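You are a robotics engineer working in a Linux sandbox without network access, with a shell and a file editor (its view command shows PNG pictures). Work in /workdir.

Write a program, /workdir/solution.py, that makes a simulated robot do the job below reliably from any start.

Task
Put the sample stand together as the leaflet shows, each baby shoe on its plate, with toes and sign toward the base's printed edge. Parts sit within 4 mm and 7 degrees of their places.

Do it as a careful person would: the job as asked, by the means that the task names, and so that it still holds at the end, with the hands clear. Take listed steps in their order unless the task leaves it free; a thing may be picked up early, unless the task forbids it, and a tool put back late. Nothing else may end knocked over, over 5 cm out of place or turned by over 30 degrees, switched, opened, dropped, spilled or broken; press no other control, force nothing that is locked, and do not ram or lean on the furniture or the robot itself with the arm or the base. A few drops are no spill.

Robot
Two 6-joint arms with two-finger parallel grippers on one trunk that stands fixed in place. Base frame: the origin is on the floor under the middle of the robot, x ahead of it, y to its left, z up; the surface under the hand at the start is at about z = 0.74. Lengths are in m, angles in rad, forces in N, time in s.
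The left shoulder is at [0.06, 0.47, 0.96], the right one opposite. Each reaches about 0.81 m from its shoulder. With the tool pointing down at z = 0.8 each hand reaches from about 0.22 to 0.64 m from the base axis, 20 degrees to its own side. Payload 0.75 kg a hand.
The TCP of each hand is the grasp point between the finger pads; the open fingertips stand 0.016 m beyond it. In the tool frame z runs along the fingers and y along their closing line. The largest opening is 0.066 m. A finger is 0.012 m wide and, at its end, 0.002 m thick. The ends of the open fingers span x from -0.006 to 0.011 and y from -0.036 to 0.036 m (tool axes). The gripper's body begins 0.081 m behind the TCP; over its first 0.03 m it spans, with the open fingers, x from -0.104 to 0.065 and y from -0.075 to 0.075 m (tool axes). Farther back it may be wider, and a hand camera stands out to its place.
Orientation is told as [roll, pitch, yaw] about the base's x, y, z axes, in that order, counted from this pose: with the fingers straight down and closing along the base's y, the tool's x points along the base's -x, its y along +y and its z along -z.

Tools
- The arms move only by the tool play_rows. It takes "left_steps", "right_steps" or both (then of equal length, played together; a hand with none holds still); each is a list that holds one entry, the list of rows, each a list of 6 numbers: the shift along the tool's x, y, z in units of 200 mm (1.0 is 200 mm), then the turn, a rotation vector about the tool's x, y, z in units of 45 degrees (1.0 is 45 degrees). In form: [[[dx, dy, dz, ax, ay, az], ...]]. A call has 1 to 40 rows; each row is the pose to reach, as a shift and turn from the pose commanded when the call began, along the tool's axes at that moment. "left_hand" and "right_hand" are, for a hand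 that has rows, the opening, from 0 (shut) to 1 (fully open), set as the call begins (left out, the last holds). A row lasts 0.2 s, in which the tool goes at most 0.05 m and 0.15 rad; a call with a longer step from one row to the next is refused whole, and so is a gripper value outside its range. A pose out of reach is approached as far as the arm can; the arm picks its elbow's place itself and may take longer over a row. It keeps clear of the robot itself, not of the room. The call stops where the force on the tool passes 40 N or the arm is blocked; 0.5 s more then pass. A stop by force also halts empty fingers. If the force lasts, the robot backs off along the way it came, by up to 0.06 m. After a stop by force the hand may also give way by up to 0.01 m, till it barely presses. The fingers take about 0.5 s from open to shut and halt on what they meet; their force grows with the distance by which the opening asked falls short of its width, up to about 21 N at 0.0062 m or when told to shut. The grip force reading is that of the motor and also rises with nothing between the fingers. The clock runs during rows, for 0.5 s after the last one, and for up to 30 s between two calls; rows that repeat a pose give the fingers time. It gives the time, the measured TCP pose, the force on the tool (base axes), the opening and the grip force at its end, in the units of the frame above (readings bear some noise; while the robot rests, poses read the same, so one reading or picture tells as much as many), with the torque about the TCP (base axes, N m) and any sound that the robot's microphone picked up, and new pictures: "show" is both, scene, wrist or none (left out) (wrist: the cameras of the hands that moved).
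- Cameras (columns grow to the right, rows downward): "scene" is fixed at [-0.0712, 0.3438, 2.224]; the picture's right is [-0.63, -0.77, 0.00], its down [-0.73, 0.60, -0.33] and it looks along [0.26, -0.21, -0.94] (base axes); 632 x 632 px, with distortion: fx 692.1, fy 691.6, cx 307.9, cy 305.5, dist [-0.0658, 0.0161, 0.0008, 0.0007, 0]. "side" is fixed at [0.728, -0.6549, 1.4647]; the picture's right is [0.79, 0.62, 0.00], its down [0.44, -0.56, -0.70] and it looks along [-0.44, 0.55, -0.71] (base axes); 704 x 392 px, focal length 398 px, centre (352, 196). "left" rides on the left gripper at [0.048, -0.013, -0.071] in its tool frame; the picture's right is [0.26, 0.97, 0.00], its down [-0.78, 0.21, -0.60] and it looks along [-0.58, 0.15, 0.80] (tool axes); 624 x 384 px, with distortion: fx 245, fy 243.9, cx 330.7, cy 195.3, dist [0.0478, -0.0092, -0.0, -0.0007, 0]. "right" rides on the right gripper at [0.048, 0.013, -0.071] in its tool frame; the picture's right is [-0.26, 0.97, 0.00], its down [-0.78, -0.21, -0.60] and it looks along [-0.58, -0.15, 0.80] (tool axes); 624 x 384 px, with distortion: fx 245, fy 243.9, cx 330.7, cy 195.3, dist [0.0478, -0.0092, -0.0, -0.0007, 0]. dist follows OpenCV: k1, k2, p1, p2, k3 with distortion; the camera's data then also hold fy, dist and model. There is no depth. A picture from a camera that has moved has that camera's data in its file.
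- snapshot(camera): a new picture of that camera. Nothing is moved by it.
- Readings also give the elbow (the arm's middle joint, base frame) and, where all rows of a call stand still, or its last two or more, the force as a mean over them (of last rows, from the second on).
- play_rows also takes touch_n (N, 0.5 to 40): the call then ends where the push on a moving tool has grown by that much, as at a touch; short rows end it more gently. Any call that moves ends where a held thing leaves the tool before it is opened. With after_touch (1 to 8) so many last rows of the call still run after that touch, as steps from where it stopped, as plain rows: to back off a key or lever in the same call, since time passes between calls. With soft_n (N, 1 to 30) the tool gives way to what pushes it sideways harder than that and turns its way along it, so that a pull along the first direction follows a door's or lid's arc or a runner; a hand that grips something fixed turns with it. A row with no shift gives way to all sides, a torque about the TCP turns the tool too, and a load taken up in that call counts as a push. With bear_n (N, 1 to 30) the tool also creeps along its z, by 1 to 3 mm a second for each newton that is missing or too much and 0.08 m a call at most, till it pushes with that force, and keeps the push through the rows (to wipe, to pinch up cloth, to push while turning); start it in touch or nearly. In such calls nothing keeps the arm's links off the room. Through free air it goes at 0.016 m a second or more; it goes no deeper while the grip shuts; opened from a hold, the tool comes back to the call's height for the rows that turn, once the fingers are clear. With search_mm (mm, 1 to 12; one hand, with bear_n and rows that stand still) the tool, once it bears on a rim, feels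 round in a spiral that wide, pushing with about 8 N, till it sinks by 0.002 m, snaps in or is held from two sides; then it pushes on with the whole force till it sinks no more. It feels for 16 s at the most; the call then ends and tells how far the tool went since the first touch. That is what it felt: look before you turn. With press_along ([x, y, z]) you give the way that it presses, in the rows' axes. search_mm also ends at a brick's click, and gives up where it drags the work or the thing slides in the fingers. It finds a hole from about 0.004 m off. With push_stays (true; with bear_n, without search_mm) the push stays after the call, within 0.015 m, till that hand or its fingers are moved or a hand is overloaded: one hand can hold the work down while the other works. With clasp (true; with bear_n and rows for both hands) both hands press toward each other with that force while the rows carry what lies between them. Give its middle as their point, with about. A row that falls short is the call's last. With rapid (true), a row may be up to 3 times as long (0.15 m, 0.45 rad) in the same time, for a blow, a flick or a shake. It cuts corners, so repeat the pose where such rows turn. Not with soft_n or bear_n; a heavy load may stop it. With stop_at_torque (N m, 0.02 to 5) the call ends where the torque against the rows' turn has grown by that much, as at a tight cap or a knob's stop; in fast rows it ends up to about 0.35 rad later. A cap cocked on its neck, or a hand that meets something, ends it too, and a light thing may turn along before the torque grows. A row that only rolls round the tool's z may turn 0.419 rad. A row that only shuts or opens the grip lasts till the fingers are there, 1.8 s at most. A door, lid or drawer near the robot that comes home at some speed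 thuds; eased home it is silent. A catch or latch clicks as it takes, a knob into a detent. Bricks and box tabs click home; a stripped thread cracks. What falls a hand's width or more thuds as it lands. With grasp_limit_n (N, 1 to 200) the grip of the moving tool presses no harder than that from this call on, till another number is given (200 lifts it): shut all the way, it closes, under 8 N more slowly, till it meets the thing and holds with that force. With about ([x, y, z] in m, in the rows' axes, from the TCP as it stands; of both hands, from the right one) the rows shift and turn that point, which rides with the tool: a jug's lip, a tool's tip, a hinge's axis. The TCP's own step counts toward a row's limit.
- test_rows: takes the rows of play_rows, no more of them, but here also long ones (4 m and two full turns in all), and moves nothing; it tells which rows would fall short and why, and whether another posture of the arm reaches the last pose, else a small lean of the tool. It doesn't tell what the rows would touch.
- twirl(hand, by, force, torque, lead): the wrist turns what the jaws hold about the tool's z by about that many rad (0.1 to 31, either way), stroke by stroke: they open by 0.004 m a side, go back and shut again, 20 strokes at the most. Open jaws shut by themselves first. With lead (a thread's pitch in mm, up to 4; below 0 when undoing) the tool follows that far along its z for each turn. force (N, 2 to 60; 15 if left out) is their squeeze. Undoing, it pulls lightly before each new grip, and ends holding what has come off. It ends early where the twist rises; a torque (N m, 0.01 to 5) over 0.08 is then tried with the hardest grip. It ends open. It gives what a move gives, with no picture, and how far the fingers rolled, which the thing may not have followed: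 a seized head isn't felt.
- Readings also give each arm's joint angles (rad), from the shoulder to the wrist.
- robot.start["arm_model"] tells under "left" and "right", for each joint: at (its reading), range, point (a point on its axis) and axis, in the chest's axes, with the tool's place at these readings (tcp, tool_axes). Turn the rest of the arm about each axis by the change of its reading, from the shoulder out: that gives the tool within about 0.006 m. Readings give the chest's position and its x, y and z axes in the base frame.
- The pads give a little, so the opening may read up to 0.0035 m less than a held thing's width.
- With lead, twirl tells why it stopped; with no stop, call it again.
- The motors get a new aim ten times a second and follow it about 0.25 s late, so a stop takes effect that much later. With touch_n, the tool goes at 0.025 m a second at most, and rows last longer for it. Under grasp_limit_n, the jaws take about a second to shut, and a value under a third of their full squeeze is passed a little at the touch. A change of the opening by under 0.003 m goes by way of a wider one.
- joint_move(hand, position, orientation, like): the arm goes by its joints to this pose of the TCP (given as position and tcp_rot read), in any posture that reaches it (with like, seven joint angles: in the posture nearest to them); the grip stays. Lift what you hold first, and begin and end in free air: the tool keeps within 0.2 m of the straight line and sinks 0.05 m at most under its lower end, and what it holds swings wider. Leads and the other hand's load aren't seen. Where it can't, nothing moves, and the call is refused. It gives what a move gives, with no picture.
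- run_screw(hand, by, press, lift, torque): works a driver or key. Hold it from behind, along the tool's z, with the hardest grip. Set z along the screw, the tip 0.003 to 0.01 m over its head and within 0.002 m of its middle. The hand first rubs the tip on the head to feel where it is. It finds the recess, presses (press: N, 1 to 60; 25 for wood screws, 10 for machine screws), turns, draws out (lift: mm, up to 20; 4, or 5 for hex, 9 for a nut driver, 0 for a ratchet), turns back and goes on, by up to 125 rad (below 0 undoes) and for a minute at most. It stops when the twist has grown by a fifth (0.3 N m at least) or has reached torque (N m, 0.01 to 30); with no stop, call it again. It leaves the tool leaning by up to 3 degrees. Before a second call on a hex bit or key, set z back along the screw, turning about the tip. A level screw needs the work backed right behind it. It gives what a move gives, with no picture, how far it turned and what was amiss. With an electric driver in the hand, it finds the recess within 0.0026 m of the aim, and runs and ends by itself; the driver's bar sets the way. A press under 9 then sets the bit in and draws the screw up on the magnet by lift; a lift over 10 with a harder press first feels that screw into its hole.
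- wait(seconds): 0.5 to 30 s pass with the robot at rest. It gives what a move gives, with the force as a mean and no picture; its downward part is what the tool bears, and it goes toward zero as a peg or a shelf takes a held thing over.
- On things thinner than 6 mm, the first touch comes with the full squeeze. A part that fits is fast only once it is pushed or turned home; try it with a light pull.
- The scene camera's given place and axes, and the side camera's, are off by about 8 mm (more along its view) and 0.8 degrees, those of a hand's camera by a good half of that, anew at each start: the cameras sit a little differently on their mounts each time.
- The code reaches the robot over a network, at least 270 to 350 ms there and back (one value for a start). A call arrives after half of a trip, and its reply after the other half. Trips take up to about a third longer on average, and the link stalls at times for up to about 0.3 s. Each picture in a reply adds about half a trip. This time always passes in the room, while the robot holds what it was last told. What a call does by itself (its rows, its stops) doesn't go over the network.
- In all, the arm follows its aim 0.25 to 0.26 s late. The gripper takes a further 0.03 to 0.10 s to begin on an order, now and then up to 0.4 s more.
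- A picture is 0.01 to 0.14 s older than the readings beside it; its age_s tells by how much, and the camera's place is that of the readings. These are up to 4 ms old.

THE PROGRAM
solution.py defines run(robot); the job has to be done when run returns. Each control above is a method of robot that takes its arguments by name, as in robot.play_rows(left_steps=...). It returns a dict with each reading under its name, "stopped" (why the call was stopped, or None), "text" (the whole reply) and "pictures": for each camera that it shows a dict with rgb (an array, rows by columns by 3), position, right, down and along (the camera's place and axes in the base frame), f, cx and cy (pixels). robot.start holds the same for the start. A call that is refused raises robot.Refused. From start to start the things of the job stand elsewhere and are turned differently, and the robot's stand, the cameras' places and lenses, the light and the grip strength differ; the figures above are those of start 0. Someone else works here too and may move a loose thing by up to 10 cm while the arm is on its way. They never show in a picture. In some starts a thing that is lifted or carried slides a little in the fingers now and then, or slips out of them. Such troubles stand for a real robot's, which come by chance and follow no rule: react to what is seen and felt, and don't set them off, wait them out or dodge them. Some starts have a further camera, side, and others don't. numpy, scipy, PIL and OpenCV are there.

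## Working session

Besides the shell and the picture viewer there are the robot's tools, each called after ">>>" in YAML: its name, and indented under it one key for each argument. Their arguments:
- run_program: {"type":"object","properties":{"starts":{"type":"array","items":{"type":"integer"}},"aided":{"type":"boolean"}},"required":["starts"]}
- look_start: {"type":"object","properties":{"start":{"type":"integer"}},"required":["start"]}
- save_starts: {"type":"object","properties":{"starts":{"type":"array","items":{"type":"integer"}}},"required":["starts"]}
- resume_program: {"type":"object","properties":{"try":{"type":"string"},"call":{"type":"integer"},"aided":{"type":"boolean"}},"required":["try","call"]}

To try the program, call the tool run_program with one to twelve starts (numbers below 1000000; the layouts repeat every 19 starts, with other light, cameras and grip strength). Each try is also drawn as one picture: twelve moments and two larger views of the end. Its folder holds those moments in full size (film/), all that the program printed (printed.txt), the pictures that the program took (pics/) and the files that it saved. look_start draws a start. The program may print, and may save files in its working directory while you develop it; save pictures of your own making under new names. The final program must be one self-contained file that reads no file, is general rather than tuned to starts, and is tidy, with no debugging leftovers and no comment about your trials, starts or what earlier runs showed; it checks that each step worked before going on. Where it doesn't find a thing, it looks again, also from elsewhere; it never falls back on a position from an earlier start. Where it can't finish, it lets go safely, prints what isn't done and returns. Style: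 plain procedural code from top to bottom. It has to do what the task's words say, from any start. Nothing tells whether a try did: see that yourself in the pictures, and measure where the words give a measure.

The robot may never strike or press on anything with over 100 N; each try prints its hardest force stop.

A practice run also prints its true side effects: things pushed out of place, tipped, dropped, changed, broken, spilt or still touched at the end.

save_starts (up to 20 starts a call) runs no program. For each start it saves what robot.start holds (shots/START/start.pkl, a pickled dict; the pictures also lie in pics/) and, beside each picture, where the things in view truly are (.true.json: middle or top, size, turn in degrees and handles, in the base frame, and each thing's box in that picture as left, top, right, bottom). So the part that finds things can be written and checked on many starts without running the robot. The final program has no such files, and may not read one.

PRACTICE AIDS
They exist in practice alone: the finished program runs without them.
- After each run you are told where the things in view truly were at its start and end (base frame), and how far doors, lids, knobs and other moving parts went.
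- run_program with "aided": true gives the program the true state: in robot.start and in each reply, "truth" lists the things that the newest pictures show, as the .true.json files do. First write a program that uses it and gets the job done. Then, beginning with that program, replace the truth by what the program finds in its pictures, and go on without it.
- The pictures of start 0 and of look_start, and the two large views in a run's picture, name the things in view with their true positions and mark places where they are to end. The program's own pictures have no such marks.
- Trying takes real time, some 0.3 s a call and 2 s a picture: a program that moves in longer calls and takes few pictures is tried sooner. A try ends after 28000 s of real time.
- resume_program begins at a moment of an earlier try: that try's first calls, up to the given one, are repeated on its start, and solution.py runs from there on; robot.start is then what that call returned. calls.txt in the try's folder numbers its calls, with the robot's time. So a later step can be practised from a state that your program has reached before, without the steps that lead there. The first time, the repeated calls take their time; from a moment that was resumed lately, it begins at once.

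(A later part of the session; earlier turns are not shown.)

```bash
cd /workdir; cat src/a_geometry.py src/b_shapes.py
```

```text
"""Put the sample stand together: posts, sign post, plates, baby shoes and sign.

One Kalman filter holds the errors of the arms and the cameras and the pose of every
thing. Things are found by their colour and measured by fitting their outlines to the
pictures. Each part is picked, passed on if one hand can't do it all, lined up under the
hand's camera, set in gently and checked.
"""
import cv2
import numpy as np
from scipy.interpolate import CubicSpline
from scipy.sparse.csgraph import dijkstra
from scipy.spatial import ConvexHull
from scipy.spatial.transform import Rotation

TABLE = 0.74
SIDES = ("left", "right")
X, Y, Z = np.eye(3)
RANDOM = np.random.default_rng(1)


class Bag:
    """A record of named values."""

    def __init__(self, **values):
        vars(self).update(values)


# ---------------------------------------------------------------- poses


def pose(rotation=np.eye(3), position=(0, 0, 0)):
    rotation, position = np.asarray(rotation), np.asarray(position)
    out = np.zeros(np.broadcast_shapes(rotation.shape[:-2], position.shape[:-1]) + (4, 4))
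    out[..., :3, :3], out[..., :3, 3], out[..., 3, 3] = rotation, position, 1
    return out


def shift(x=0.0, y=0.0, z=0.0):
    return pose(position=np.stack(np.broadcast_arrays(x, y, z), -1))


def turn(axis, angle):
    """The pose that turns about a unit axis; angle may be an array."""
    angle = np.asarray(angle, float)[..., None, None]
    k = skew(axis)
    return pose(np.eye(3) + np.sin(angle) * k + (1 - np.cos(angle)) * (k @ k))


def skew(v):
    return np.array([[0, -v[2], v[1]], [v[2], 0, -v[0]], [-v[1], v[0], 0]])


def unit(v):
    return v / (np.linalg.norm(v, axis=-1, keepdims=True) + 1e-12)


def inverse(a):
    back = np.swapaxes(a[..., :3, :3], -1, -2)
    return pose(back, -(back @ a[..., :3, 3:])[..., 0])


def apply(a, points):
    return points @ np.swapaxes(a[..., :3, :3], -1, -2) + a[..., None, :3, 3]


def from_twist(twist):
    """A twist is a rotation vector followed by a shift."""
    return pose(Rotation.from_rotvec(twist[:3]).as_matrix(), twist[3:6])


def to_twist(a):
    return np.r_[Rotation.from_matrix(a[:3, :3]).as_rotvec(), a[:3, 3]]


def adjoint(a):
    out = np.zeros((6, 6))
    out[:3, :3] = out[3:, 3:] = a[:3, :3]
    out[3:, :3] = skew(a[:3, 3]) @ a[:3, :3]
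    return out


def apart(a, b):
    """Distance and angle between two poses."""
    twist = to_twist(inverse(a) @ b)
    return np.linalg.norm(twist[3:]), np.linalg.norm(twist[:3])


def straight(a, b, step, angle_step=0.1):
    """Poses on the straight way from a (left out) to b."""
    twist = to_twist(inverse(a) @ b)
    distance, angle = apart(a, b)
    count = max(1, int(np.ceil(max(distance / step, angle / angle_step))))
    return np.array([a @ from_twist(twist * k / count) for k in range(1, count + 1)])


# ---------------------------------------------------------------- arm kinematics

SHOULDER = {"left": np.array([0.06, 0.47, 0.96]), "right": np.array([0.06, -0.47, 0.96])}
UPPER_ARM, FOREARM, HAND = np.array([0.05955, 0, 0.3]), 0.3, 0.1998
JOINT_AXES = (Z, Y, Y, Z, Y, Z)
JOINT_LOW = np.array([-2.2, -1.4, 0.33, -2.0, 0.13, -2.95])
JOINT_HIGH = np.array([2.2, 1.225, 2.85, 2.0, 2.12, 2.95])
TOOL_DOWN = turn(Y, np.pi)


def links(side, q):
    """The frames of the six joints and of the TCP."""
    frame, frames = pose(position=SHOULDER[side]), []
    for j, before in enumerate((0 * Z, 0 * Z, UPPER_ARM, FOREARM * Z, 0 * Z, 0 * Z)):
        frame = frame @ pose(position=before) @ turn(JOINT_AXES[j], q[..., j])
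        frames.append(frame)
    return frames + [frame @ shift(z=HAND)]


def forward(side, q):
    return links(side, q)[-1]


def solve(side, tcp):
    """Joint angles for TCP poses; the elbow is straight where a pose is too far."""
    wrist = tcp[..., :3, 3] - tcp[..., :3, 2] * HAND - SHOULDER[side]
    out, upper = np.hypot(wrist[..., 0], wrist[..., 1]), np.linalg.norm(UPPER_ARM)
    offset = np.arctan2(UPPER_ARM[0], UPPER_ARM[2])
    cosine = (out**2 + wrist[..., 2] ** 2 - upper**2 - FOREARM**2) / (2 * upper * FOREARM)
    bend = np.arccos(np.clip(cosine, -1, 1))
    waist, elbow = np.arctan2(wrist[..., 1], wrist[..., 0]), bend + offset
    shoulder = np.arctan2(out, wrist[..., 2]) - offset
    shoulder -= np.arctan2(FOREARM * np.sin(bend), upper + FOREARM * np.cos(bend))
    m = turn(Y, -shoulder - elbow) @ turn(Z, -waist) @ tcp
    roll, pitch = np.arctan2(m[..., 1, 2], m[..., 0, 2]), np.arccos(np.clip(m[..., 2, 2], -1, 1))
    return np.stack([waist, shoulder, elbow, roll, pitch, np.arctan2(m[..., 2, 1], -m[..., 2, 0])], -1)


def joint_room(q):
    return np.minimum(q - JOINT_LOW, JOINT_HIGH - q).min(-1)


def joint_twists(side, q):
    """Columns: the twist of the hand, in the base frame, for each joint."""
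    return np.array([adjoint(f)[:, :3] @ axis for f, axis in zip(links(side, q), JOINT_AXES)]).T


# ---------------------------------------------------------------- colours
# Ranges of log(red / green), log(blue / green) and log(green), all against white. A line
# between two colours is known by the one that comes first here.

COLOURS = {"yellow": ((0.04, 0.15), (-0.9, -0.33), (-1.4, 0.2)),
           "pink": ((0.15, 0.38), (0.04, 0.18), (-1.2, 0.1)),
           "blue": ((-0.25, -0.11), (0.07, 0.22), (-1.1, 0.2)),
           "sign": ((0.05, 0.2), (0.24, 0.6), (-1.1, -0.1)),
           "rose": ((0.5, 0.8), (0.2, 0.36), (-1.4, -0.6)),
           "lilac": ((0.04, 0.1), (0.3, 0.41), (-1.1, -0.25)),
           "sole": ((-0.02, 0.04), (0.04, 0.1), (-0.6, 0.5)),
           "blush": ((0.03, 0.11), (0.02, 0.09), (-0.8, 0.3)),
           "grey": ((-0.07, -0.03), (0.05, 0.11), (-1.2, -0.35)),
           "white": ((-0.02, 0.025), (-0.03, 0.022), (-0.25, 0.5)),
           "paper": ((-0.02, 0.025), (-0.03, 0.022), (-0.3, 0.5)),
           "card": ((-0.02, 0.03), (-0.03, 0.03), (-0.5, 0.5)),
           "wood": ((0.15, 0.3), (-0.4, -0.17), (-1.2, -0.1)),
           "plate": ((0.03, 0.11), (0.12, 0.28), (-1.6, -0.55)),
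           "black": ((-0.04, 0.035), (-0.03, 0.09), (-2.6, -1.15)),
           "slate": ((-0.08, -0.02), (0.05, 0.13), (-1.4, -0.75)),
           "dark": ((-1, 1), (-1, 1), (-9, -0.85))}
HUES, RANGES, COLOUR_FADE = list(COLOURS), np.array(list(COLOURS.values()), np.float32), (0.035, 0.05, 0.35)

# ---------------------------------------------------------------- shapes
# A thing's frame has its origin under its middle, z up, toes along +y and print facing -y.


def box(x, y, z, bevel=0.0):
    """Corner points of a box; x and y are widths or ranges, z is a range."""
    x, y = [(-s / 2, s / 2) if np.isscalar(s) else s for s in (x, y)]
    points = []
    for inset in ((bevel, 0), (0, bevel)):
        points += [(a, b, c) for a in (x[0] + inset[0], x[1] - inset[0])
                   for b in (y[0] + inset[1], y[1] - inset[1]) for c in z]
    return np.unique(points, axis=0)


def slab(outline, levels):
    """Points of a prism from rows of (y, half width)."""
    return np.array([(s * w, y, z) for y, w in outline for s in (-1, 1) for z in levels])


def spaced(a, b, step):
    count = max(1, int(round(np.linalg.norm(b - a) / step)))
    return [a + (b - a) * (k + 0.5) / count for k in range(count)]


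def make_shape(colour, solids, creased=(), front=None, step=0.003, slack=0.0002):
    """A union of convex solids, with sample points on its edges.

    Each row of edges holds a point, the edge's direction, the normals of the faces to its left
    and right, and whether it shows between them; sides holds the colours of those faces.
    creased lists the solids whose sharp edges show. front is the normal of the one face that
    has the colour, if the others are plain card. slack is how far the model may be off.
    """
    planes, edges = [], []
    for index, points in enumerate(solids):
        hull = ConvexHull(points)
        planes.append(np.unique(hull.equations.round(7), axis=0))
        for i, j in [(i, j) for i, near in enumerate(hull.neighbors) for j in near if i < j]:
            left, right = hull.equations[i, :3], hull.equations[j, :3]
            a, b = points[np.intersect1d(hull.simplices[i], hull.simplices[j])]
            if left @ right < 0.99999 and np.linalg.norm(b - a) > 0.0012:
                sharp = index in creased and left @ right < 0.3
                edges += [np.r_[p, unit(np.cross(left, right)), left, right, sharp] for p in spaced(a, b, step)]
    edges = np.array(edges)
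    for faces in planes:
        for first, second in ((6, 9), (9, 6)):
            beside = edges[:, :3] + 0.0004 * edges[:, first:first + 3] - 0.0002 * edges[:, second:second + 3]
            edges = edges[(beside @ faces[:, :3].T + faces[:, 3]).max(1) > 0]
    sides = np.full((len(edges), 2), HUES.index(colour))
    if front is not None:
        sides[edges[:, 6:12].reshape(-1, 2, 3) @ front < 0.9] = HUES.index("card")
    boxes = np.array([(p.min(0), p.max(0)) for p in solids])
    return Bag(colour=colour, planes=planes, edges=edges, sides=sides, mesh=None, slack=slack,
               boxes=boxes, low=boxes[:, 0].min(0), high=boxes[:, 1].max(0), corners=np.vstack(solids))


def paint(shape, patches):
    """Give a shape a finer skin to be seen by: grids of points, closed in each row, with a colour for each cell."""
    edges, sides, lengths, triangles, hues = [], [], [], [], []
    for grid, cells in patches:
        a, b, c, d = grid[:-1], np.roll(grid, -1, 1)[:-1], np.roll(grid, -1, 1)[1:], grid[1:]
        faces = np.dstack([unit(np.cross(c - a, d - b)), cells])
        for start, end, left, right in ((a[1:], b[1:], faces[1:], faces[:-1]), (d, a, faces, np.roll(faces, 1, 1))):
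            for share in (0.25, 0.75):
                rows = [start + (end - start) * share, unit(end - start), left[..., :3], right[..., :3], left[..., 3] != right[..., 3]]
                edges.append(np.dstack(rows).reshape(-1, 13))
                sides.append(np.c_[left[..., 3].ravel(), right[..., 3].ravel()])
                lengths.append(np.linalg.norm(end - start, axis=-1).ravel() / 2)
        triangles += [np.stack(corners, 2).reshape(-1, 3, 3) for corners in ((a, b, c), (a, c, d))]
        hues += [cells.ravel()] * 2
    keep = np.diff(np.floor(np.cumsum(np.concatenate(lengths)) / 0.003), prepend=0) > 0
    shape.edges, shape.sides = np.vstack(edges)[keep], np.vstack(sides)[keep].astype(int)
    shape.mesh = np.vstack(triangles), np.concatenate(hues)
    return shape


BASE_TOP, HOLE, HOLE_FLOOR = 0.024, 0.0168, 0.005
HOLES = {"short post": (-0.1, -0.025), "medium post": (0, -0.025), "long post": (0.1, -0.025), "sign post": (0, 0.082)}
POST, POST_LENGTH = 0.016, {"short post": 0.055, "medium post": 0.085, "long post": 0.115}
SOCKET_DEPTH, PLATE_TOP = 0.014, 0.019
SLOT_FLOOR, SIGN_POST_TOP = 0.17, 0.182
SOLE = [(-0.07, 0.007), (-0.0675, 0.0143), (-0.063, 0.02), (-0.054, 0.0242), (-0.04, 0.0253), (-0.015, 0.025),
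        (0.0, 0.0268), (0.015, 0.0297), (0.03, 0.0312), (0.043, 0.0295), (0.055, 0.0258), (0.063, 0.0194),
        (0.068, 0.01), (0.07, 0.002)]


def base_shape():
    """The base is seen by the rims of its bright top and of its holes."""
    shape, rims = make_shape("white", [box(0.3, 0.21, (0, BASE_TOP), 0.012)]), []
    for k in range(4):
        spin, (w, d) = turn(Z, k * np.pi / 2), ((0.15, 0.105), (0.105, 0.15))[k % 2]
        rims.append((*apply(spin, np.array([(0.022 - w, -d, BASE_TOP), (w - 0.022, -d, BASE_TOP)])), 0.006))
        side = apply(spin, np.array([(0.006, -HOLE / 2, BASE_TOP), (-0.006, -HOLE / 2, BASE_TOP)]))
        rims += [(*(side + (x, y, 0)), 0.002) for x, y in HOLES.values()]
    shape.edges = np.array([np.r_[p, unit(b - a), Z, Z, 1] for a, b, step in rims for p in spaced(a, b, step)])
    shape.sides = np.tile([HUES.index("white"), HUES.index("dark")], (len(shape.edges), 1))
    return shape


def plate_shape():
    deck = (SOCKET_DEPTH, PLATE_TOP)
    solids = [slab(SOLE[:6], deck), slab(SOLE[5:7], deck), slab(SOLE[6:], deck),
              slab(SOLE[:4], (deck[0], 0.025)), box(0.028, 0.028, (0, deck[0]))]
    return make_shape("plate", solids, creased=(0, 1, 2), slack=0.0003)


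# One half of a shoe, in tenths of a mm. Each row is a ring from the heel to the toe, going up from the
# sole and down inside: first the rings' x, then their y, then their z.
SHOE_RINGS = np.array([
    (0, 118, 200, 219, 219, 255, 282, 253, 141, 0), (0, 131, 218, 237, 230, 269, 294, 262, 153, 0),
    (0, 132, 219, 237, 232, 267, 290, 258, 151, 0), (0, 122, 206, 224, 218, 251, 272, 243, 142, 0),
    (0, 120, 204, 214, 224, 256, 271, 233, 131, 0), (0, 121, 199, 222, 226, 249, 253, 193, 100, 0),
    (0, 119, 194, 216, 219, 227, 210, 145, 72, 0), (0, 113, 187, 215, 209, 186, 160, 115, 62, 0),
    (0, 110, 186, 214, 208, 177, 153, 113, 62, 0), (0, 95, 162, 181, 175, 149, 138, 106, 59, 0),
    (0, 75, 134, 152, 152, 133, 119, 100, 53, 0), (0, 103, 170, 196, 200, 194, 168, 130, 65, 0),
    (0, 98, 175, 212, 220, 242, 236, 203, 107, 0),
    (-663, -636, -544, -366, -125, 96, 296, 486, 619, 657), (-673, -650, -549, -365, -124, 95, 296, 494, 634, 672),
    (-673, -649, -546, -360, -123, 95, 296, 492, 633, 674), (-657, -635, -533, -348, -121, 95, 295, 486, 622, 660),
    (-656, -628, -525, -334, -123, 94, 282, 466, 593, 627), (-656, -628, -528, -358, -129, 71, 230, 370, 457, 482),
    (-650, -623, -528, -369, -157, -18, 93, 167, 216, 236), (-638, -609, -521, -377, -229, -139, -84, -63, -50, -45),
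    (-641, -612, -522, -375, -228, -126, -108, -87, -73, -66), (-612, -590, -515, -376, -241, -142, -148, -122, -103, -98),
    (-575, -555, -494, -376, -236, -157, -124, -99, -85, -78), (-617, -594, -517, -376, -181, -50, 17, 68, 101, 112),
    (-631, -603, -533, -376, -139, 80, 260, 402, 506, 536),
    (28, 18, 9, 10, 11, 12, 15, 32, 58, 66), (51, 44, 36, 28, 33, 38, 32, 43, 71, 80),
    (144, 140, 131, 124, 115, 107, 100, 109, 132, 143), (184, 180, 166, 159, 140, 123, 110, 122, 148, 160),
    (326, 316, 291, 212, 177, 200, 208, 221, 231, 234), (390, 382, 354, 290, 286, 322, 340, 334, 337, 335),
    (470, 461, 423, 375, 400, 453, 466, 461, 462, 461), (537, 540, 491, 451, 496, 561, 585, 611, 627, 630),
    (574, 564, 524, 482, 522, 580, 612, 644, 662, 665), (601, 590, 550, 514, 558, 586, 621, 643, 664, 668),
    (574, 564, 526, 483, 529, 562, 591, 614, 632, 636), (493, 480, 437, 392, 420, 469, 499, 526, 544, 542),
    (162, 163, 159, 152, 163, 173, 168, 176, 197, 193)]).reshape(3, 13, 10).transpose(1, 2, 0) / 10000
# The back and front edges of the strap (x, y, z), and the side of the loop at the heel (y, z).
STRAP = np.array([
    (-243, -260, -220, -104, 2, 104, 223, 271, 259), (-258, -253, -220, -109, 1, 111, 222, 266, 277),
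    (-48, -43, -32, -22, -25, -22, -29, -43, -42), (98, 94, 95, 108, 113, 112, 95, 101, 109),
    (273, 419, 547, 630, 657, 625, 545, 415, 270), (251, 372, 490, 573, 596, 568, 489, 367, 248)]).reshape(3, 2, 9).transpose(1, 2, 0) / 10000
LOOP = np.array([(-663, -636, -662, -727, -764, -756, -692), (430, 520, 641, 661, 616, 556, 504)]).T / 10000
TRIMS = {"yellow": ("grey", "grey"), "pink": ("rose", "blush"), "blue": ("lilac", "lilac")}


def shoe_shape(colour):
    """The upper with its sole, heel patch, collar and dark inside; the strap; the loop at the heel."""
    upper, sole, heel, collar, dark = [HUES.index(name) for name in (colour, "sole", *TRIMS[colour], "dark")]
    rings = np.hstack([SHOE_RINGS, SHOE_RINGS[:, -2::-1] * (-1, 1, 1)])
    body = CubicSpline(np.arange(19), rings, axis=1, bc_type="periodic")(np.arange(54) / 3)
    body = np.vstack([body[:1] * (0, 1, 1), body, body[-1:] * (0, 1, 1)])
    column = np.minimum(np.arange(54), np.arange(54)[::-1])
    cells = [dark] + [sole] * 3 + [np.where(column < 9, heel, upper)] + [upper] * 3 + [np.where(column < 15, collar, upper)] * 5 + [dark]
    strap = CubicSpline(np.arange(9), STRAP, axis=1)(np.linspace(0, 8, 21))
    strap = np.stack([*strap, *((strap[::-1] - 0.03 * Z) * (0.9, 1, 0.9) + 0.03 * Z)], 1)
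    loop = np.array([[(x, y, z) for y, z in LOOP] for x in (-0.0042, -0.0042, 0.0042, 0.0042)])
    loop[[0, 3], :, 1:] = LOOP.mean(0)
    points = rings[[0, 2, 4, 5, 6, 8, 9]].reshape(-1, 3)
    solids = [points[(low < points[:, 1]) & (points[:, 1] < high)] for low, high in ((-1, -0.01), (-0.025, 0.014), (0.005, 1))]
    shape = make_shape(colour, solids + [STRAP.reshape(-1, 3), loop.reshape(-1, 3)], step=0.1, slack=0.0004)
    return paint(shape, [(body, np.array([np.broadcast_to(row, 54) for row in cells])), (strap, np.full((20, 4), upper)),
                         (loop, np.full((3, len(LOOP)), upper))])


SHAPES = {name: make_shape("wood", [box(POST, POST, (0, length), 0.0006)], step=0.002)
          for name, length in POST_LENGTH.items()}
SHAPES["base"] = base_shape()
SHAPES["plate"] = plate_shape()
SHAPES["sign post"] = make_shape("black", [
    box(POST, POST, (0, 0.162), 0.0006), box(0.04, 0.016, (0.162, SLOT_FLOOR)),
    box(0.04, (-0.008, -0.0033), (SLOT_FLOOR, SIGN_POST_TOP)),
    box(0.04, (0.0033, 0.008), (SLOT_FLOOR, SIGN_POST_TOP))], creased=(2, 3), step=0.002)
SHAPES["sign"] = make_shape("sign", [box(0.15, 0.005, (0, 0.07))], creased=(0,), front=-Y, step=0.002)
SHAPES["rack"] = make_shape("slate", [box(0.21, 0.06, (0, 0.02))], creased=(0,), step=0.005, slack=0.0005)
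SHAPES["block"] = make_shape("wood", [box(0.08, 0.05, (0, 0.018))], slack=0.0005)
for shoe_colour in ("yellow", "pink", "blue"):
    SHAPES[shoe_colour + " shoe"] = shoe_shape(shoe_colour)

SHEET = shift(y=-0.0965) @ turn(X, np.radians(63))
SHAPES["leaflet"] = make_shape("paper", [apply(SHEET, box(0.42, (0, 0.297), (-0.002, 0)))], step=0.008, slack=0.001)

# The finger on the +y side of the shut hand: its solids, and straight edges with their outward sides.
FINGER = make_shape("black", [
    np.array([(8.5, 0, 15.8), (-1.4, 0, 15.4), (8.5, 2.2, 15.8), (-1.4, 2.2, 15.4), (18.6, 24.4, -35),
              (18.6, 6, -38), (-29, 7.7, -60), (-29, 25, -60), (18, 7, -62), (18, 25, -62)]) / 1000,
    np.array([(20 + 4.5 * np.sin(a), y, -50 + 11 * np.cos(a)) for a in np.linspace(0, 2 * np.pi, 13)[1:]
              for y in (6.2, 25.2)]) / 1000,
    box((-0.033, 0.0205), (0.007, 0.026), (-0.095, -0.059))])
FINGER_EDGES = [((0.0092, 0.0037, 0.0116), (0.0170, 0.0210, -0.0277), Y),
                ((-0.0036, 0.0006, 0.0094), (-0.0277, 0.0073, -0.0564), -X),
                ((0.0062, 0.0, 0.01565), (0.0008, -0.0001, 0.01542), Z)]
```

```bash
cd /workdir; cat src/c_filter.py src/d_vision.py
```

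```text
# ---------------------------------------------------------------- what is known, and how well
# Every thing and camera is a node with a pose in its parent (None is the room). An arm is a
# node too: its joints read off by a steady amount plus a drift that changes with posture.

WORLD = Bag()
JOINT_ERROR = np.array([0.015, 0.006, 0.006, 0.03, 0.03, 0.03])
JOINT_DRIFT = np.array([0.0012, 0.0015, 0.002, 0.004, 0.004, 0.005])


def spread(turns, shifts):
    return np.r_[np.broadcast_to(turns, 3), np.broadcast_to(shifts, 3)]


def add_state(sigmas):
    start = len(WORLD.cov)
    WORLD.cov = np.pad(WORLD.cov, (0, len(sigmas)))
    WORLD.cov[start:, start:] = np.diag(np.square(sigmas))
    return slice(start, len(WORLD.cov))


def add_node(name, parent, local, sigmas):
    node = Bag(name=name, side=None, parent=parent, local=local, at=add_state(sigmas))
    WORLD.nodes.append(node)
    return node


def add_arm(side, q):
    arm = Bag(name=side + " hand", side=side, parent=None, q=q, error=np.zeros(12),
              at=add_state(np.r_[JOINT_ERROR, JOINT_DRIFT]))
    WORLD.nodes.append(arm)
    return arm


def joint_error(arm):
    return arm.error[:6] + arm.error[6:]


def true_joints(arm):
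    return arm.q + joint_error(arm)


def where(node):
    if node is None:
        return np.eye(4)
    if node.side:
        return forward(node.side, true_joints(node))
    return where(node.parent) @ node.local


def relative(node, other):
    return inverse(where(other)) @ where(node)


def chain(node):
    return [node] + chain(node.parent) if node else []


def rides_on(node, other):
    return any(n is other for n in chain(node))


def sensitivity(node, other):
    """How the state moves a node against another, as a twist in the node's own axes."""
    h = np.zeros((6, len(WORLD.cov)))
    for sign, start in ((1, node), (-1, other)):
        for n in chain(start):
            h[:, n.at] += sign * (np.tile(joint_twists(n.side, true_joints(n)), 2) if n.side else adjoint(where(n)))
    return adjoint(inverse(where(node))) @ h


def doubt(node, other):
    h = sensitivity(node, other)
    return h @ WORLD.cov @ h.T


def correct(step):
    for node in WORLD.nodes:
        if node.side:
            node.error = node.error + step[node.at]
        else:
            node.local = node.local @ from_twist(step[node.at])


def measure(h, miss, sigmas):
    """Kalman update: h times the state's error was found to be miss."""
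    total = h @ WORLD.cov @ h.T + np.diag(np.square(sigmas))
    gain = np.linalg.solve(total, h @ WORLD.cov).T
    correct(gain @ miss)
    WORLD.cov = WORLD.cov - gain @ total @ gain.T


def believe(node, other, local, sigmas):
    """Take in that a node stands at a pose in another, within sigmas along its own axes."""
    measure(sensitivity(node, other), to_twist(inverse(relative(node, other)) @ local), sigmas)


def loosen(node, sigmas, about=np.eye(4)):
    """The node may have moved in its parent, by so much along the axes of a pose in it."""
    a = adjoint(about)
    WORLD.cov[node.at, node.at] += a @ np.diag(np.square(sigmas)) @ a.T


def relocate(node, parent, local, sigmas):
    """Forget where a node was."""
    node.parent, node.local = parent, local
    WORLD.cov[node.at, :], WORLD.cov[:, node.at] = 0, 0
    loosen(node, sigmas)


def attach(node, parent):
    """Give a node another parent and leave it where it is."""
    change = np.eye(len(WORLD.cov))
    change[node.at] = sensitivity(node, parent)
    node.local, node.parent = relative(node, parent), parent
    WORLD.cov = change @ WORLD.cov @ change.T


def set_joints(arm, q):
    kept = np.exp(-np.linalg.norm(q - arm.q) / 1.2 - 0.01 * bool(np.any(q != arm.q)))
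    drift = slice(arm.at.start + 6, arm.at.stop)
    arm.q, arm.error[6:] = q, arm.error[6:] * kept
    WORLD.cov[drift, :] *= kept
    WORLD.cov[:, drift] *= kept
    WORLD.cov[drift, drift] += np.diag(JOINT_DRIFT**2 * (1 - kept**2))


# ---------------------------------------------------------------- pictures

COARSE, GAMMA = 4, 2.2
PEDESTAL = np.array([[(-0.4, -0.64, TABLE), (0.21, 0.64, 0.86)]])


def add_camera(name, picture, arm):
    axes, _, back = np.linalg.svd(np.c_[picture["right"], picture["down"], picture["along"]])
    place = pose(axes @ back, picture["position"])
    if arm:
        camera = add_node(name, arm, inverse(where(arm)) @ place, spread(0.009, (0.005, 0.005, 0.008)))
    else:
        camera = add_node(name, None, place, spread(0.012, (0.007, 0.007, 0.015)))
    camera.focal = np.array([picture["f"], picture.get("fy", picture["f"])])
    camera.centre = np.array([picture["cx"], picture["cy"]])
    camera.bend = np.array(picture.get("dist", np.zeros(5)), float)
    camera.size = np.array(picture["rgb"].shape[1::-1])
    camera.white = np.percentile(picture["rgb"].reshape(-1, 3), 80, axis=0)
    grid = np.stack(np.meshgrid(*[np.arange(0, n, COARSE) + (COARSE - 1) / 2 for n in camera.size]), -1)
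    flat = cv2.undistortPoints(((grid - camera.centre) / camera.focal).reshape(-1, 1, 2), np.eye(3), camera.bend)
    camera.rays, camera.grid = unit(np.c_[flat[:, 0], np.ones(len(flat))]), grid.shape[:2]
    WORLD.cameras[name] = camera
    return camera


def project(camera, points):
    depth = np.maximum(points[..., 2], 1e-4)
    x, y = points[..., 0] / depth, points[..., 1] / depth
    k1, k2, p1, p2, k3 = camera.bend
    r2 = np.minimum(x * x + y * y, 3.0)
    gain = 1 + r2 * (k1 + r2 * (k2 + r2 * k3))
    bent = [x * gain + 2 * p1 * x * y + p2 * (r2 + 2 * x * x), y * gain + p1 * (r2 + 2 * y * y) + 2 * p2 * x * y]
    return np.clip(np.stack(bent, -1), -9, 9) * camera.focal + camera.centre


def in_frame(camera, points, border=3):
    pixels = project(camera, points)
    return (points[..., 2] > 0.02) & (pixels > border).all(-1) & (pixels < camera.size - 1 - border).all(-1)


def sample(image, pixels):
    pixels = pixels.astype(np.float32)
    return cv2.remap(image, pixels[..., 0], pixels[..., 1], cv2.INTER_LINEAR, borderMode=cv2.BORDER_REPLICATE)


def enter_solid(planes, eye, rays, grow=0.0):
    """How far along each ray a convex solid begins; infinite where it is missed."""
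    closing = rays @ planes[:, :3].T
    reach = (grow - planes[:, :3] @ eye - planes[:, 3]) / np.where(np.abs(closing) < 1e-12, 1e-12, closing)
    enter, leave = np.where(closing < 0, reach, -9).max(-1), np.where(closing >= 0, reach, 9).min(-1)
    return np.where((enter < leave) & (leave > 0), enter, np.inf)


def enter_boxes(boxes, eye, rays, grow=0.0):
    ends = (boxes + [[-grow], [grow]] - eye)[:, :, None] / np.where(np.abs(rays) < 1e-12, 1e-12, rays)
    enter, leave = ends.min(1).max(-1), ends.max(1).min(-1)
    return np.where((enter < leave) & (leave > 0), enter, np.inf).min(0)


def enter_things(blockers, eye, rays):
    """How far along each ray the first of these shapes begins; they are given with their frames."""
    depth = np.full(len(rays), np.inf)
    for shape, frame in blockers:
        start, ways = apply(inverse(frame), eye[None])[0], rays @ frame[:3, :3]
        near = np.flatnonzero(enter_boxes(shape.boxes, start, ways, 0.002) < 9)
        for planes in shape.planes if len(near) else ():
            depth[near] = np.minimum(depth[near], enter_solid(planes, start, ways[near], 0.0008 + shape.slack))
    return depth


def enter_fingers(camera_in_hand, width, rays, grow):
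    frames = [shift(y=-width / 2) @ np.diag([1, side, 1, 1]) @ camera_in_hand for side in (1, -1)]
    return np.min([enter_solid(planes, frame[:3, 3], rays @ frame[:3, :3].T, grow)
                   for frame in frames for planes in FINGER.planes], 0)


def enter_balls(centres, radii, eye, rays):
    along = rays @ (centres - eye).T
    inside = radii**2 - np.sum((centres - eye) ** 2, 1) + along**2
    return np.where((along > 0) & (inside > 0), along - np.sqrt(np.abs(inside)), np.inf).min(-1)


def arm_balls(side, q):
    """Centres and radii of balls that cover an arm behind its fingers."""
    frames = links(side, q)
    shoulder, elbow, wrist, tcp = [frames[j][..., :3, 3] for j in (1, 2, 3, 6)]
    centres = [shoulder + (elbow - shoulder) * t for t in np.linspace(0, 1, 6)]
    centres += [elbow + (wrist - elbow) * t for t in np.linspace(0.15, 1, 7)]
    centres += [tcp + frames[6][..., :3, :3] @ p for p in np.array(
        [(0, 0, -0.15), (0, 0.04, -0.105), (0, -0.04, -0.105), (-0.07, 0, -0.115), (0.045, 0, -0.09)])]
    return np.stack(centres, -2), np.array([0.065] * 6 + [0.05] * 7 + [0.045, 0.04, 0.04, 0.045, 0.03])


def make_view(camera, picture):
    """A picture with what is needed to use it later: where the robot shows in it, and how far away."""
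    eye = where(camera)
    rays = camera.rays @ eye[:3, :3].T
    depth = np.full(len(rays), 9.0) if camera.parent else np.minimum(enter_boxes(PEDESTAL, eye[:3, 3], rays, 0.005), 9)
    for arm in WORLD.arms.values():
        own = camera.parent is arm
        depth = np.minimum(depth, enter_fingers(relative(camera, arm), arm.width, camera.rays, 0.0007 if own else 0.004))
        if not own:
            depth = np.minimum(depth, enter_balls(*arm_balls(arm.side, true_joints(arm)), eye[:3, 3], rays))
    depth = depth.reshape(camera.grid).astype(np.float32)
    hidden = cv2.dilate((depth < 9).astype(np.float32), np.ones((2, 2)), anchor=(0, 0))
    return Bag(camera=camera, rgb=picture["rgb"], q=camera.parent.q if camera.parent else None, eye=eye,
               hidden=cv2.resize(hidden, None, fx=COARSE, fy=COARSE), depth=cv2.erode(depth, np.ones((5, 5))))


def covered(view, pixels, distance):
    """From 0 to 1: whether the robot hides what lies at these pixels, so far from the camera."""
    return sample(view.hidden, pixels) * (sample(view.depth, (pixels - (COARSE - 1) / 2) / COARSE) < distance)


def view_pose(view):
    arm = view.camera.parent
    if arm is None or np.all(view.q == arm.q):
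        return where(view.camera)
    return forward(arm.side, view.q + arm.error[:6]) @ view.camera.local


def smooth(view):
    """The picture in linear light, where a blurred edge is steepest at its true place."""
    if getattr(WORLD, "smoothed", (None,))[0] is not view:
        WORLD.smoothed = view, cv2.GaussianBlur(view.rgb.astype(np.float32) ** GAMMA, (0, 0), 0.7)
    return WORLD.smoothed[1]


def likeness(rgb, camera, colour):
    """From 0 to 1: how well these pixels fit a colour, given by name or by its index for each."""
    ranges = RANGES[HUES.index(colour) if isinstance(colour, str) else colour]
    level = np.log((rgb + 8) / (camera.white.astype(np.float32) + 8))
    out = 1
    for k, value in enumerate((level[..., 0] - level[..., 1], level[..., 2] - level[..., 1], level[..., 1])):
        out = out * np.clip(1 - np.maximum(ranges[..., k, 0] - value, value - ranges[..., k, 1]) / COLOUR_FADE[k], 0, 1)
    return out


# ---------------------------------------------------------------- fitting outlines

FINE = 0.5


def pixel_lines(camera, placed, points, directions, outward):
    """Edge points in a picture: pixel, outward normal, and how a twist moves them along it."""
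    pixels = project(camera, apply(placed, points))
    slope = np.stack([project(camera, apply(placed, points + axis * 1e-5)) - pixels for axis in (X, Y, Z)], -1) / 1e-5
    along = (slope @ directions[..., None])[..., 0]
    normals = unit(np.c_[along[:, 1], -along[:, 0]])
    normals *= np.where(np.sum((slope @ outward[..., None])[..., 0] * normals, 1) < 0, -1, 1)[:, None]
    pull = (normals[:, None] @ slope)[:, 0]
    return Bag(points=points, pixels=pixels, normals=normals, pull=np.c_[np.cross(points, pull), pull],
               scale=np.linalg.norm(pull, axis=1), distance=np.linalg.norm(apply(placed, points), axis=1))


def first_hit(shape, eye, rays):
    """How far along each ray a shape begins, and its colour there; -1 where it is missed."""
    if shape.mesh is None:
        depth = np.min([enter_solid(planes, eye, rays) for planes in shape.planes], 0)
        return depth, np.where(depth < 9, HUES.index(shape.colour), -1)
    corners = shape.mesh[0] - eye
    walls = np.cross(np.roll(corners, -1, 1), corners)
    volume = np.sum(walls[:, 0] * corners[:, 2], 1)
    a, b, c = [rays.astype(np.float32) @ walls[volume > 0, k].T.astype(np.float32) for k in range(3)]
    depth = np.where((a > 0) & (b > 0) & (c > 0), volume[volume > 0] / (np.abs(a + b + c) + 1e-15), np.inf)
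    return depth.min(1), np.where(depth.min(1) < 9, shape.mesh[1][volume > 0][depth.argmin(1)], -1)


def outline(view, shape, placed, blockers):
    """The edges of a shape that should show, at a pose in the camera; None if hardly any do."""
    edges, eye = shape.edges, inverse(placed)[:3, 3]
    left, right = [np.sum(edges[:, k:k + 3] * (eye - edges[:, :3]), 1) > 0 for k in (6, 9)]
    index = np.flatnonzero((left != right) | (left & (edges[:, 12] > 0)))
    index = index[in_frame(view.camera, apply(placed, edges[index, :3]))]
    if len(index) < 6:
        return None
    points, directions, sides, left, right = edges[index, :3], edges[index, 3:6], shape.sides[index], left[index], right[index]
    by_left, rays = left & ~(right & (sides[:, 1] < sides[:, 0])), points - eye
    outward = unit(np.cross(rays, directions)) * np.where(by_left, 1, -1)[:, None]
    hues, beyond = np.where(by_left[:, None], sides, sides[:, ::-1]).T
    depth, behind = first_hit(shape, eye, rays + outward * 0.0004 * (left != right)[:, None])
    outer = hues != np.where(left == right, beyond, behind)
    keep = (depth > 0.995) & (outer | (edges[index, 12] > 0)) & (np.abs(np.sum(unit(rays) * directions, 1)) < 0.96)
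    keep &= covered(view, project(view.camera, apply(placed, points))[None], np.linalg.norm(rays, axis=1))[0] < 0.01
    keep[keep] = enter_things(blockers, 0 * Z, apply(placed, points[keep])) > 1
    if keep.sum() < 6:
        return None
    lines = pixel_lines(view.camera, placed, points[keep], directions[keep], outward[keep])
    lines.outer, lines.hues, lines.polar, lines.slack = outer[keep], hues[keep], -(shape.colour == "white"), shape.slack
    lines.index = index[keep]
    gaps = np.linalg.norm(lines.pixels[:, None] - lines.pixels, axis=2)
    lines.weight = 1 / np.exp(-(gaps / 3) ** 2).sum(1)
    return lines


def edge_profiles(view, lines, reach):
    """Along each line's normal: the strength of the edge, and how much it looks like the thing's."""
    steps = np.arange(-reach - 4, reach + 4.01, FINE)
    pixels = lines.pixels[:, None] + lines.normals[:, None] * steps[:, None]
    beside = lines.normals[:, None, ::-1] * (1.2, -1.2)
    light = sum(sample(smooth(view), pixels + k * beside) for k in (-1, 0, 1)) / 3
    rgb = light ** (1 / GAMMA)
    change = (rgb[:, 10:-6] - rgb[:, 6:-10]) / (rgb[:, 8:-8].mean(2, keepdims=True) * 0.5 + 0.25 * view.camera.white.mean())
    slope = np.linalg.norm(light[:, 10:-6] - light[:, 6:-10], axis=2)
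    if lines.polar:
        strength = np.maximum(lines.polar * change.mean(2), 0)
    else:
        strength = np.sqrt((change**2).mean(2) + 3 * change.var(2))
    hidden = cv2.dilate(covered(view, pixels, lines.distance[:, None]), np.ones((1, 5)))[:, 8:-8] > 0.3
    hidden |= ((pixels < 1) | (pixels > view.camera.size - 2)).any(2)[:, 8:-8]
    strength[hidden] = 0
    like = likeness(rgb, view.camera, lines.hues[:, None])
    contrast = np.clip(like[:, 3:-13] - 0.7 * like[:, 13:-3], 0, 1)
    peak = strength / (cv2.dilate(strength, np.ones((1, 7))) + 1e-6)
    worth = np.where(lines.outer[:, None], 0.3 + 0.7 * contrast, 0.3)
    return (strength, slope), np.where(hidden, 0.12, worth * peak**2 * strength**2 / (strength**2 + 0.06**2))


def search_twist(lines, score, mean, cov):
    """The twist, near mean, that lays the most lines on edges: random trials that close in."""
    middle, rows = score.shape[1] // 2, np.arange(len(score))
    prior, root, centre = np.linalg.inv(cov), np.linalg.cholesky(cov) * 1.3, mean
    for _ in range(9):
        trials = centre + RANDOM.standard_normal((500, 6)) @ root.T
        trials[0] = centre
        moved = trials @ lines.pull.T
        blur = max(0.6, 0.3 * np.sqrt(moved.var(0).mean())) / FINE
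        soft = cv2.GaussianBlur(cv2.dilate(score, np.ones((1, 2 * int(blur * 0.7) + 1))), (int(blur * 2.5) * 2 + 1, 1), blur * 0.7)
        index = np.clip(np.rint(moved / FINE).astype(int) + middle, 0, score.shape[1] - 1)
        total = soft[rows, index] @ lines.weight - 0.15 * np.sum((trials - mean) @ prior * (trials - mean), 1)
        best = trials[np.argsort(-total)[:30]]
        centre = best[:10].mean(0)
        root = np.linalg.cholesky(np.cov(best.T) + 0.1 * root @ root.T)
    return centre


def nearest_edges(edges, score, expected, gate):
    """For each line: the offset of the best edge near the expected one, and its score."""
    strength, slope = edges
    steps = (np.arange(score.shape[1]) - score.shape[1] // 2) * FINE
    peaks = (strength >= cv2.dilate(strength, np.ones((1, 5)))) & (strength > 0.025)
    peaks[:, :2] = peaks[:, -2:] = False
    worth = np.where(peaks, score, 0) * np.exp(-0.5 * ((steps - expected[:, None]) / gate[:, None]) ** 2)
    rows, best = np.arange(len(score))[:, None], worth.argmax(1)[:, None]
    around = np.clip(best + np.arange(-4, 5), 0, len(steps) - 1)
    mass = np.maximum(slope[rows, around] - 0.6 * slope[rows, around[:, 2:7]].max(1, keepdims=True), 1e-9)
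    mass *= np.array([0.3, 1, 1, 1, 1, 1, 1, 1, 0.3])
    offset = np.sum(mass * steps[around], 1) / mass.sum(1)
    return offset, worth[rows, best][:, 0] * (strength[rows, around[:, 2:7]].min(1) > 0)


def fit_lines(view, lines_at, cov):
    """Fit edges to a picture. lines_at(twist) gives them; cov is the doubt about that twist."""
    twist, prior = np.zeros(6), np.linalg.inv(cov)
    for stage in range(4):
        lines = lines_at(twist)
        if lines is None:
            return None
        wide = np.sqrt(np.sum(lines.pull @ cov * lines.pull, 1)).mean()
        reach = int(np.clip(3 * wide / (1, 5, 20, 40)[stage], 4, 60))
        edges, score = edge_profiles(view, lines, reach)
        step = np.zeros(6)
        if stage == 0 and wide > 0.7:
            twist = search_twist(lines, score, twist, cov)
            continue
        noise = np.hypot(0.3, lines.slack * lines.scale)
        # A last unknown takes up edges that all look a little too far out or in.
        pull = np.c_[lines.pull, noise * lines.outer]
        for gate in (3.0, 2.5, 2.0) if stage == 1 else (2.0, 2.0):
            offset, worth = nearest_edges(edges, score, lines.pull @ step[:6], gate * noise + 0.3)
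            miss = (offset - pull[:, :len(step)] @ step) / noise
            weight = lines.weight * np.minimum(worth * 2.5, 1) / (1 + (miss / 2) ** 2) / noise**2 * 0.4
            total = pull.T @ (pull * weight[:, None]) + np.diag(np.r_[np.zeros(6), 1.5])
            total[:6, :6] += prior
            step = np.linalg.solve(total, pull.T @ (weight * offset) - np.r_[prior @ twist, 0])
        twist = to_twist(from_twist(twist) @ from_twist(step))
    full = np.where(lines.outer, 1, 0.3) * lines.weight
    return Bag(twist=twist, cov=np.linalg.inv(total)[:6, :6], size=full.sum(), lines=lines, worth=worth,
               support=worth @ lines.weight / full.sum(), surprise=twist @ prior @ twist)


def blockers_of(*left_out):
    return [(t.shape, where(t)) for t in WORLD.things.values() if t.known and t not in left_out]


def take_in(h, cov, fit):
    """Kalman update from a fit that began with the doubt cov."""
    gain = np.linalg.solve(cov, h @ WORLD.cov).T
    correct(gain @ fit.twist)
    WORLD.cov = WORLD.cov - gain @ (cov - fit.cov) @ gain.T
    WORLD.cov = (WORLD.cov + WORLD.cov.T) / 2


def track(view, thing):
    """Measure a thing in a view. True if it is there, False if not, None if the view can't tell."""
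    camera = view.camera
    h, placed = sensitivity(thing, camera), relative(thing, camera)
    cov = h @ WORLD.cov @ h.T + np.diag(spread(0.002, thing.shape.slack) ** 2)
    blockers = [(shape, inverse(where(camera)) @ frame) for shape, frame in blockers_of(thing)]
    fit = thing.fit = fit_lines(view, lambda twist: outline(view, thing.shape, placed @ from_twist(twist), blockers), cov)
    if fit is None or fit.size < 8:
        return None
    if fit.support < NEEDED_SUPPORT[thing.shape.colour] or fit.surprise > 45:
        return False if fit.size > 16 else None
    take_in(h, cov, fit)
    return True


NEEDED_SUPPORT = dict(white=0.25, paper=0.15, wood=0.4, plate=0.3, black=0.35, slate=0.3, sign=0.3, yellow=0.25, pink=0.25, blue=0.25)


def finger_lines(camera, width, twist):
    points, directions, outward = [], [], []
    for (a, b, out), count in zip(FINGER_EDGES, (14, 16, 4)):
        for side in ((1, 1, 1), (1, -1, 1)):
            points += list((np.linspace(a, b, count) + width / 2 * Y) * side)
            directions += [unit(np.subtract(b, a)) * side] * count
            outward += [out * side] * count
    placed = inverse(camera.local) @ from_twist(twist)
    keep = in_frame(camera, apply(placed, np.array(points)))
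    lines = pixel_lines(camera, placed, *[np.array(a)[keep] for a in (points, directions, outward)])
    lines.outer, lines.hues, lines.weight = keep[keep], np.full(keep.sum(), HUES.index("dark")), np.ones(keep.sum())
    lines.polar, lines.slack = 1, 0.00005
    return lines


def track_fingers(arm, picture):
    """Measure the empty fingers: that tells how the camera sits on the hand."""
    camera = arm.camera
    view = Bag(camera=camera, rgb=picture["rgb"], hidden=np.zeros((2, 2), np.float32), depth=np.zeros((2, 2), np.float32))
    h = sensitivity(arm, camera)
    cov = h @ WORLD.cov @ h.T + np.diag(spread(0.002, 0.0002) ** 2)
    fit = fit_lines(view, lambda twist: finger_lines(camera, arm.width, twist), cov)
    if fit.support > 0.35:
        take_in(h, cov, fit)
    return fit.support > 0.35


def guess_white(views):
    """Till the base is found, take the brightest parts of each camera's pictures as its white."""
    for camera in {view.camera for view in views}:
        pixels = np.vstack([view.rgb[::3, ::3].reshape(-1, 3) for view in views if view.camera is camera]).astype(float)
        camera.white = np.median(pixels[pixels.sum(1) >= np.percentile(pixels.sum(1), 90)], 0)


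def balance_white(view, base):
    """Take the base's top as the camera's white."""
    grid = np.array([(x, y, BASE_TOP) for x in np.linspace(-0.135, 0.135, 14) for y in np.linspace(-0.05, 0.09, 8)])
    points = apply(inverse(view_pose(view)) @ where(base), grid)
    pixels = project(view.camera, points[in_frame(view.camera, points)])[None]
    if pixels.shape[1] > 40:
        rgb = sample(view.rgb, pixels)[0][sample(view.hidden, pixels)[0] < 0.01]
        if len(rgb) > 40:
            view.camera.whites = getattr(view.camera, "whites", []) + [np.median(rgb, 0)]
            view.camera.white = np.median(view.camera.whites, 0)
```

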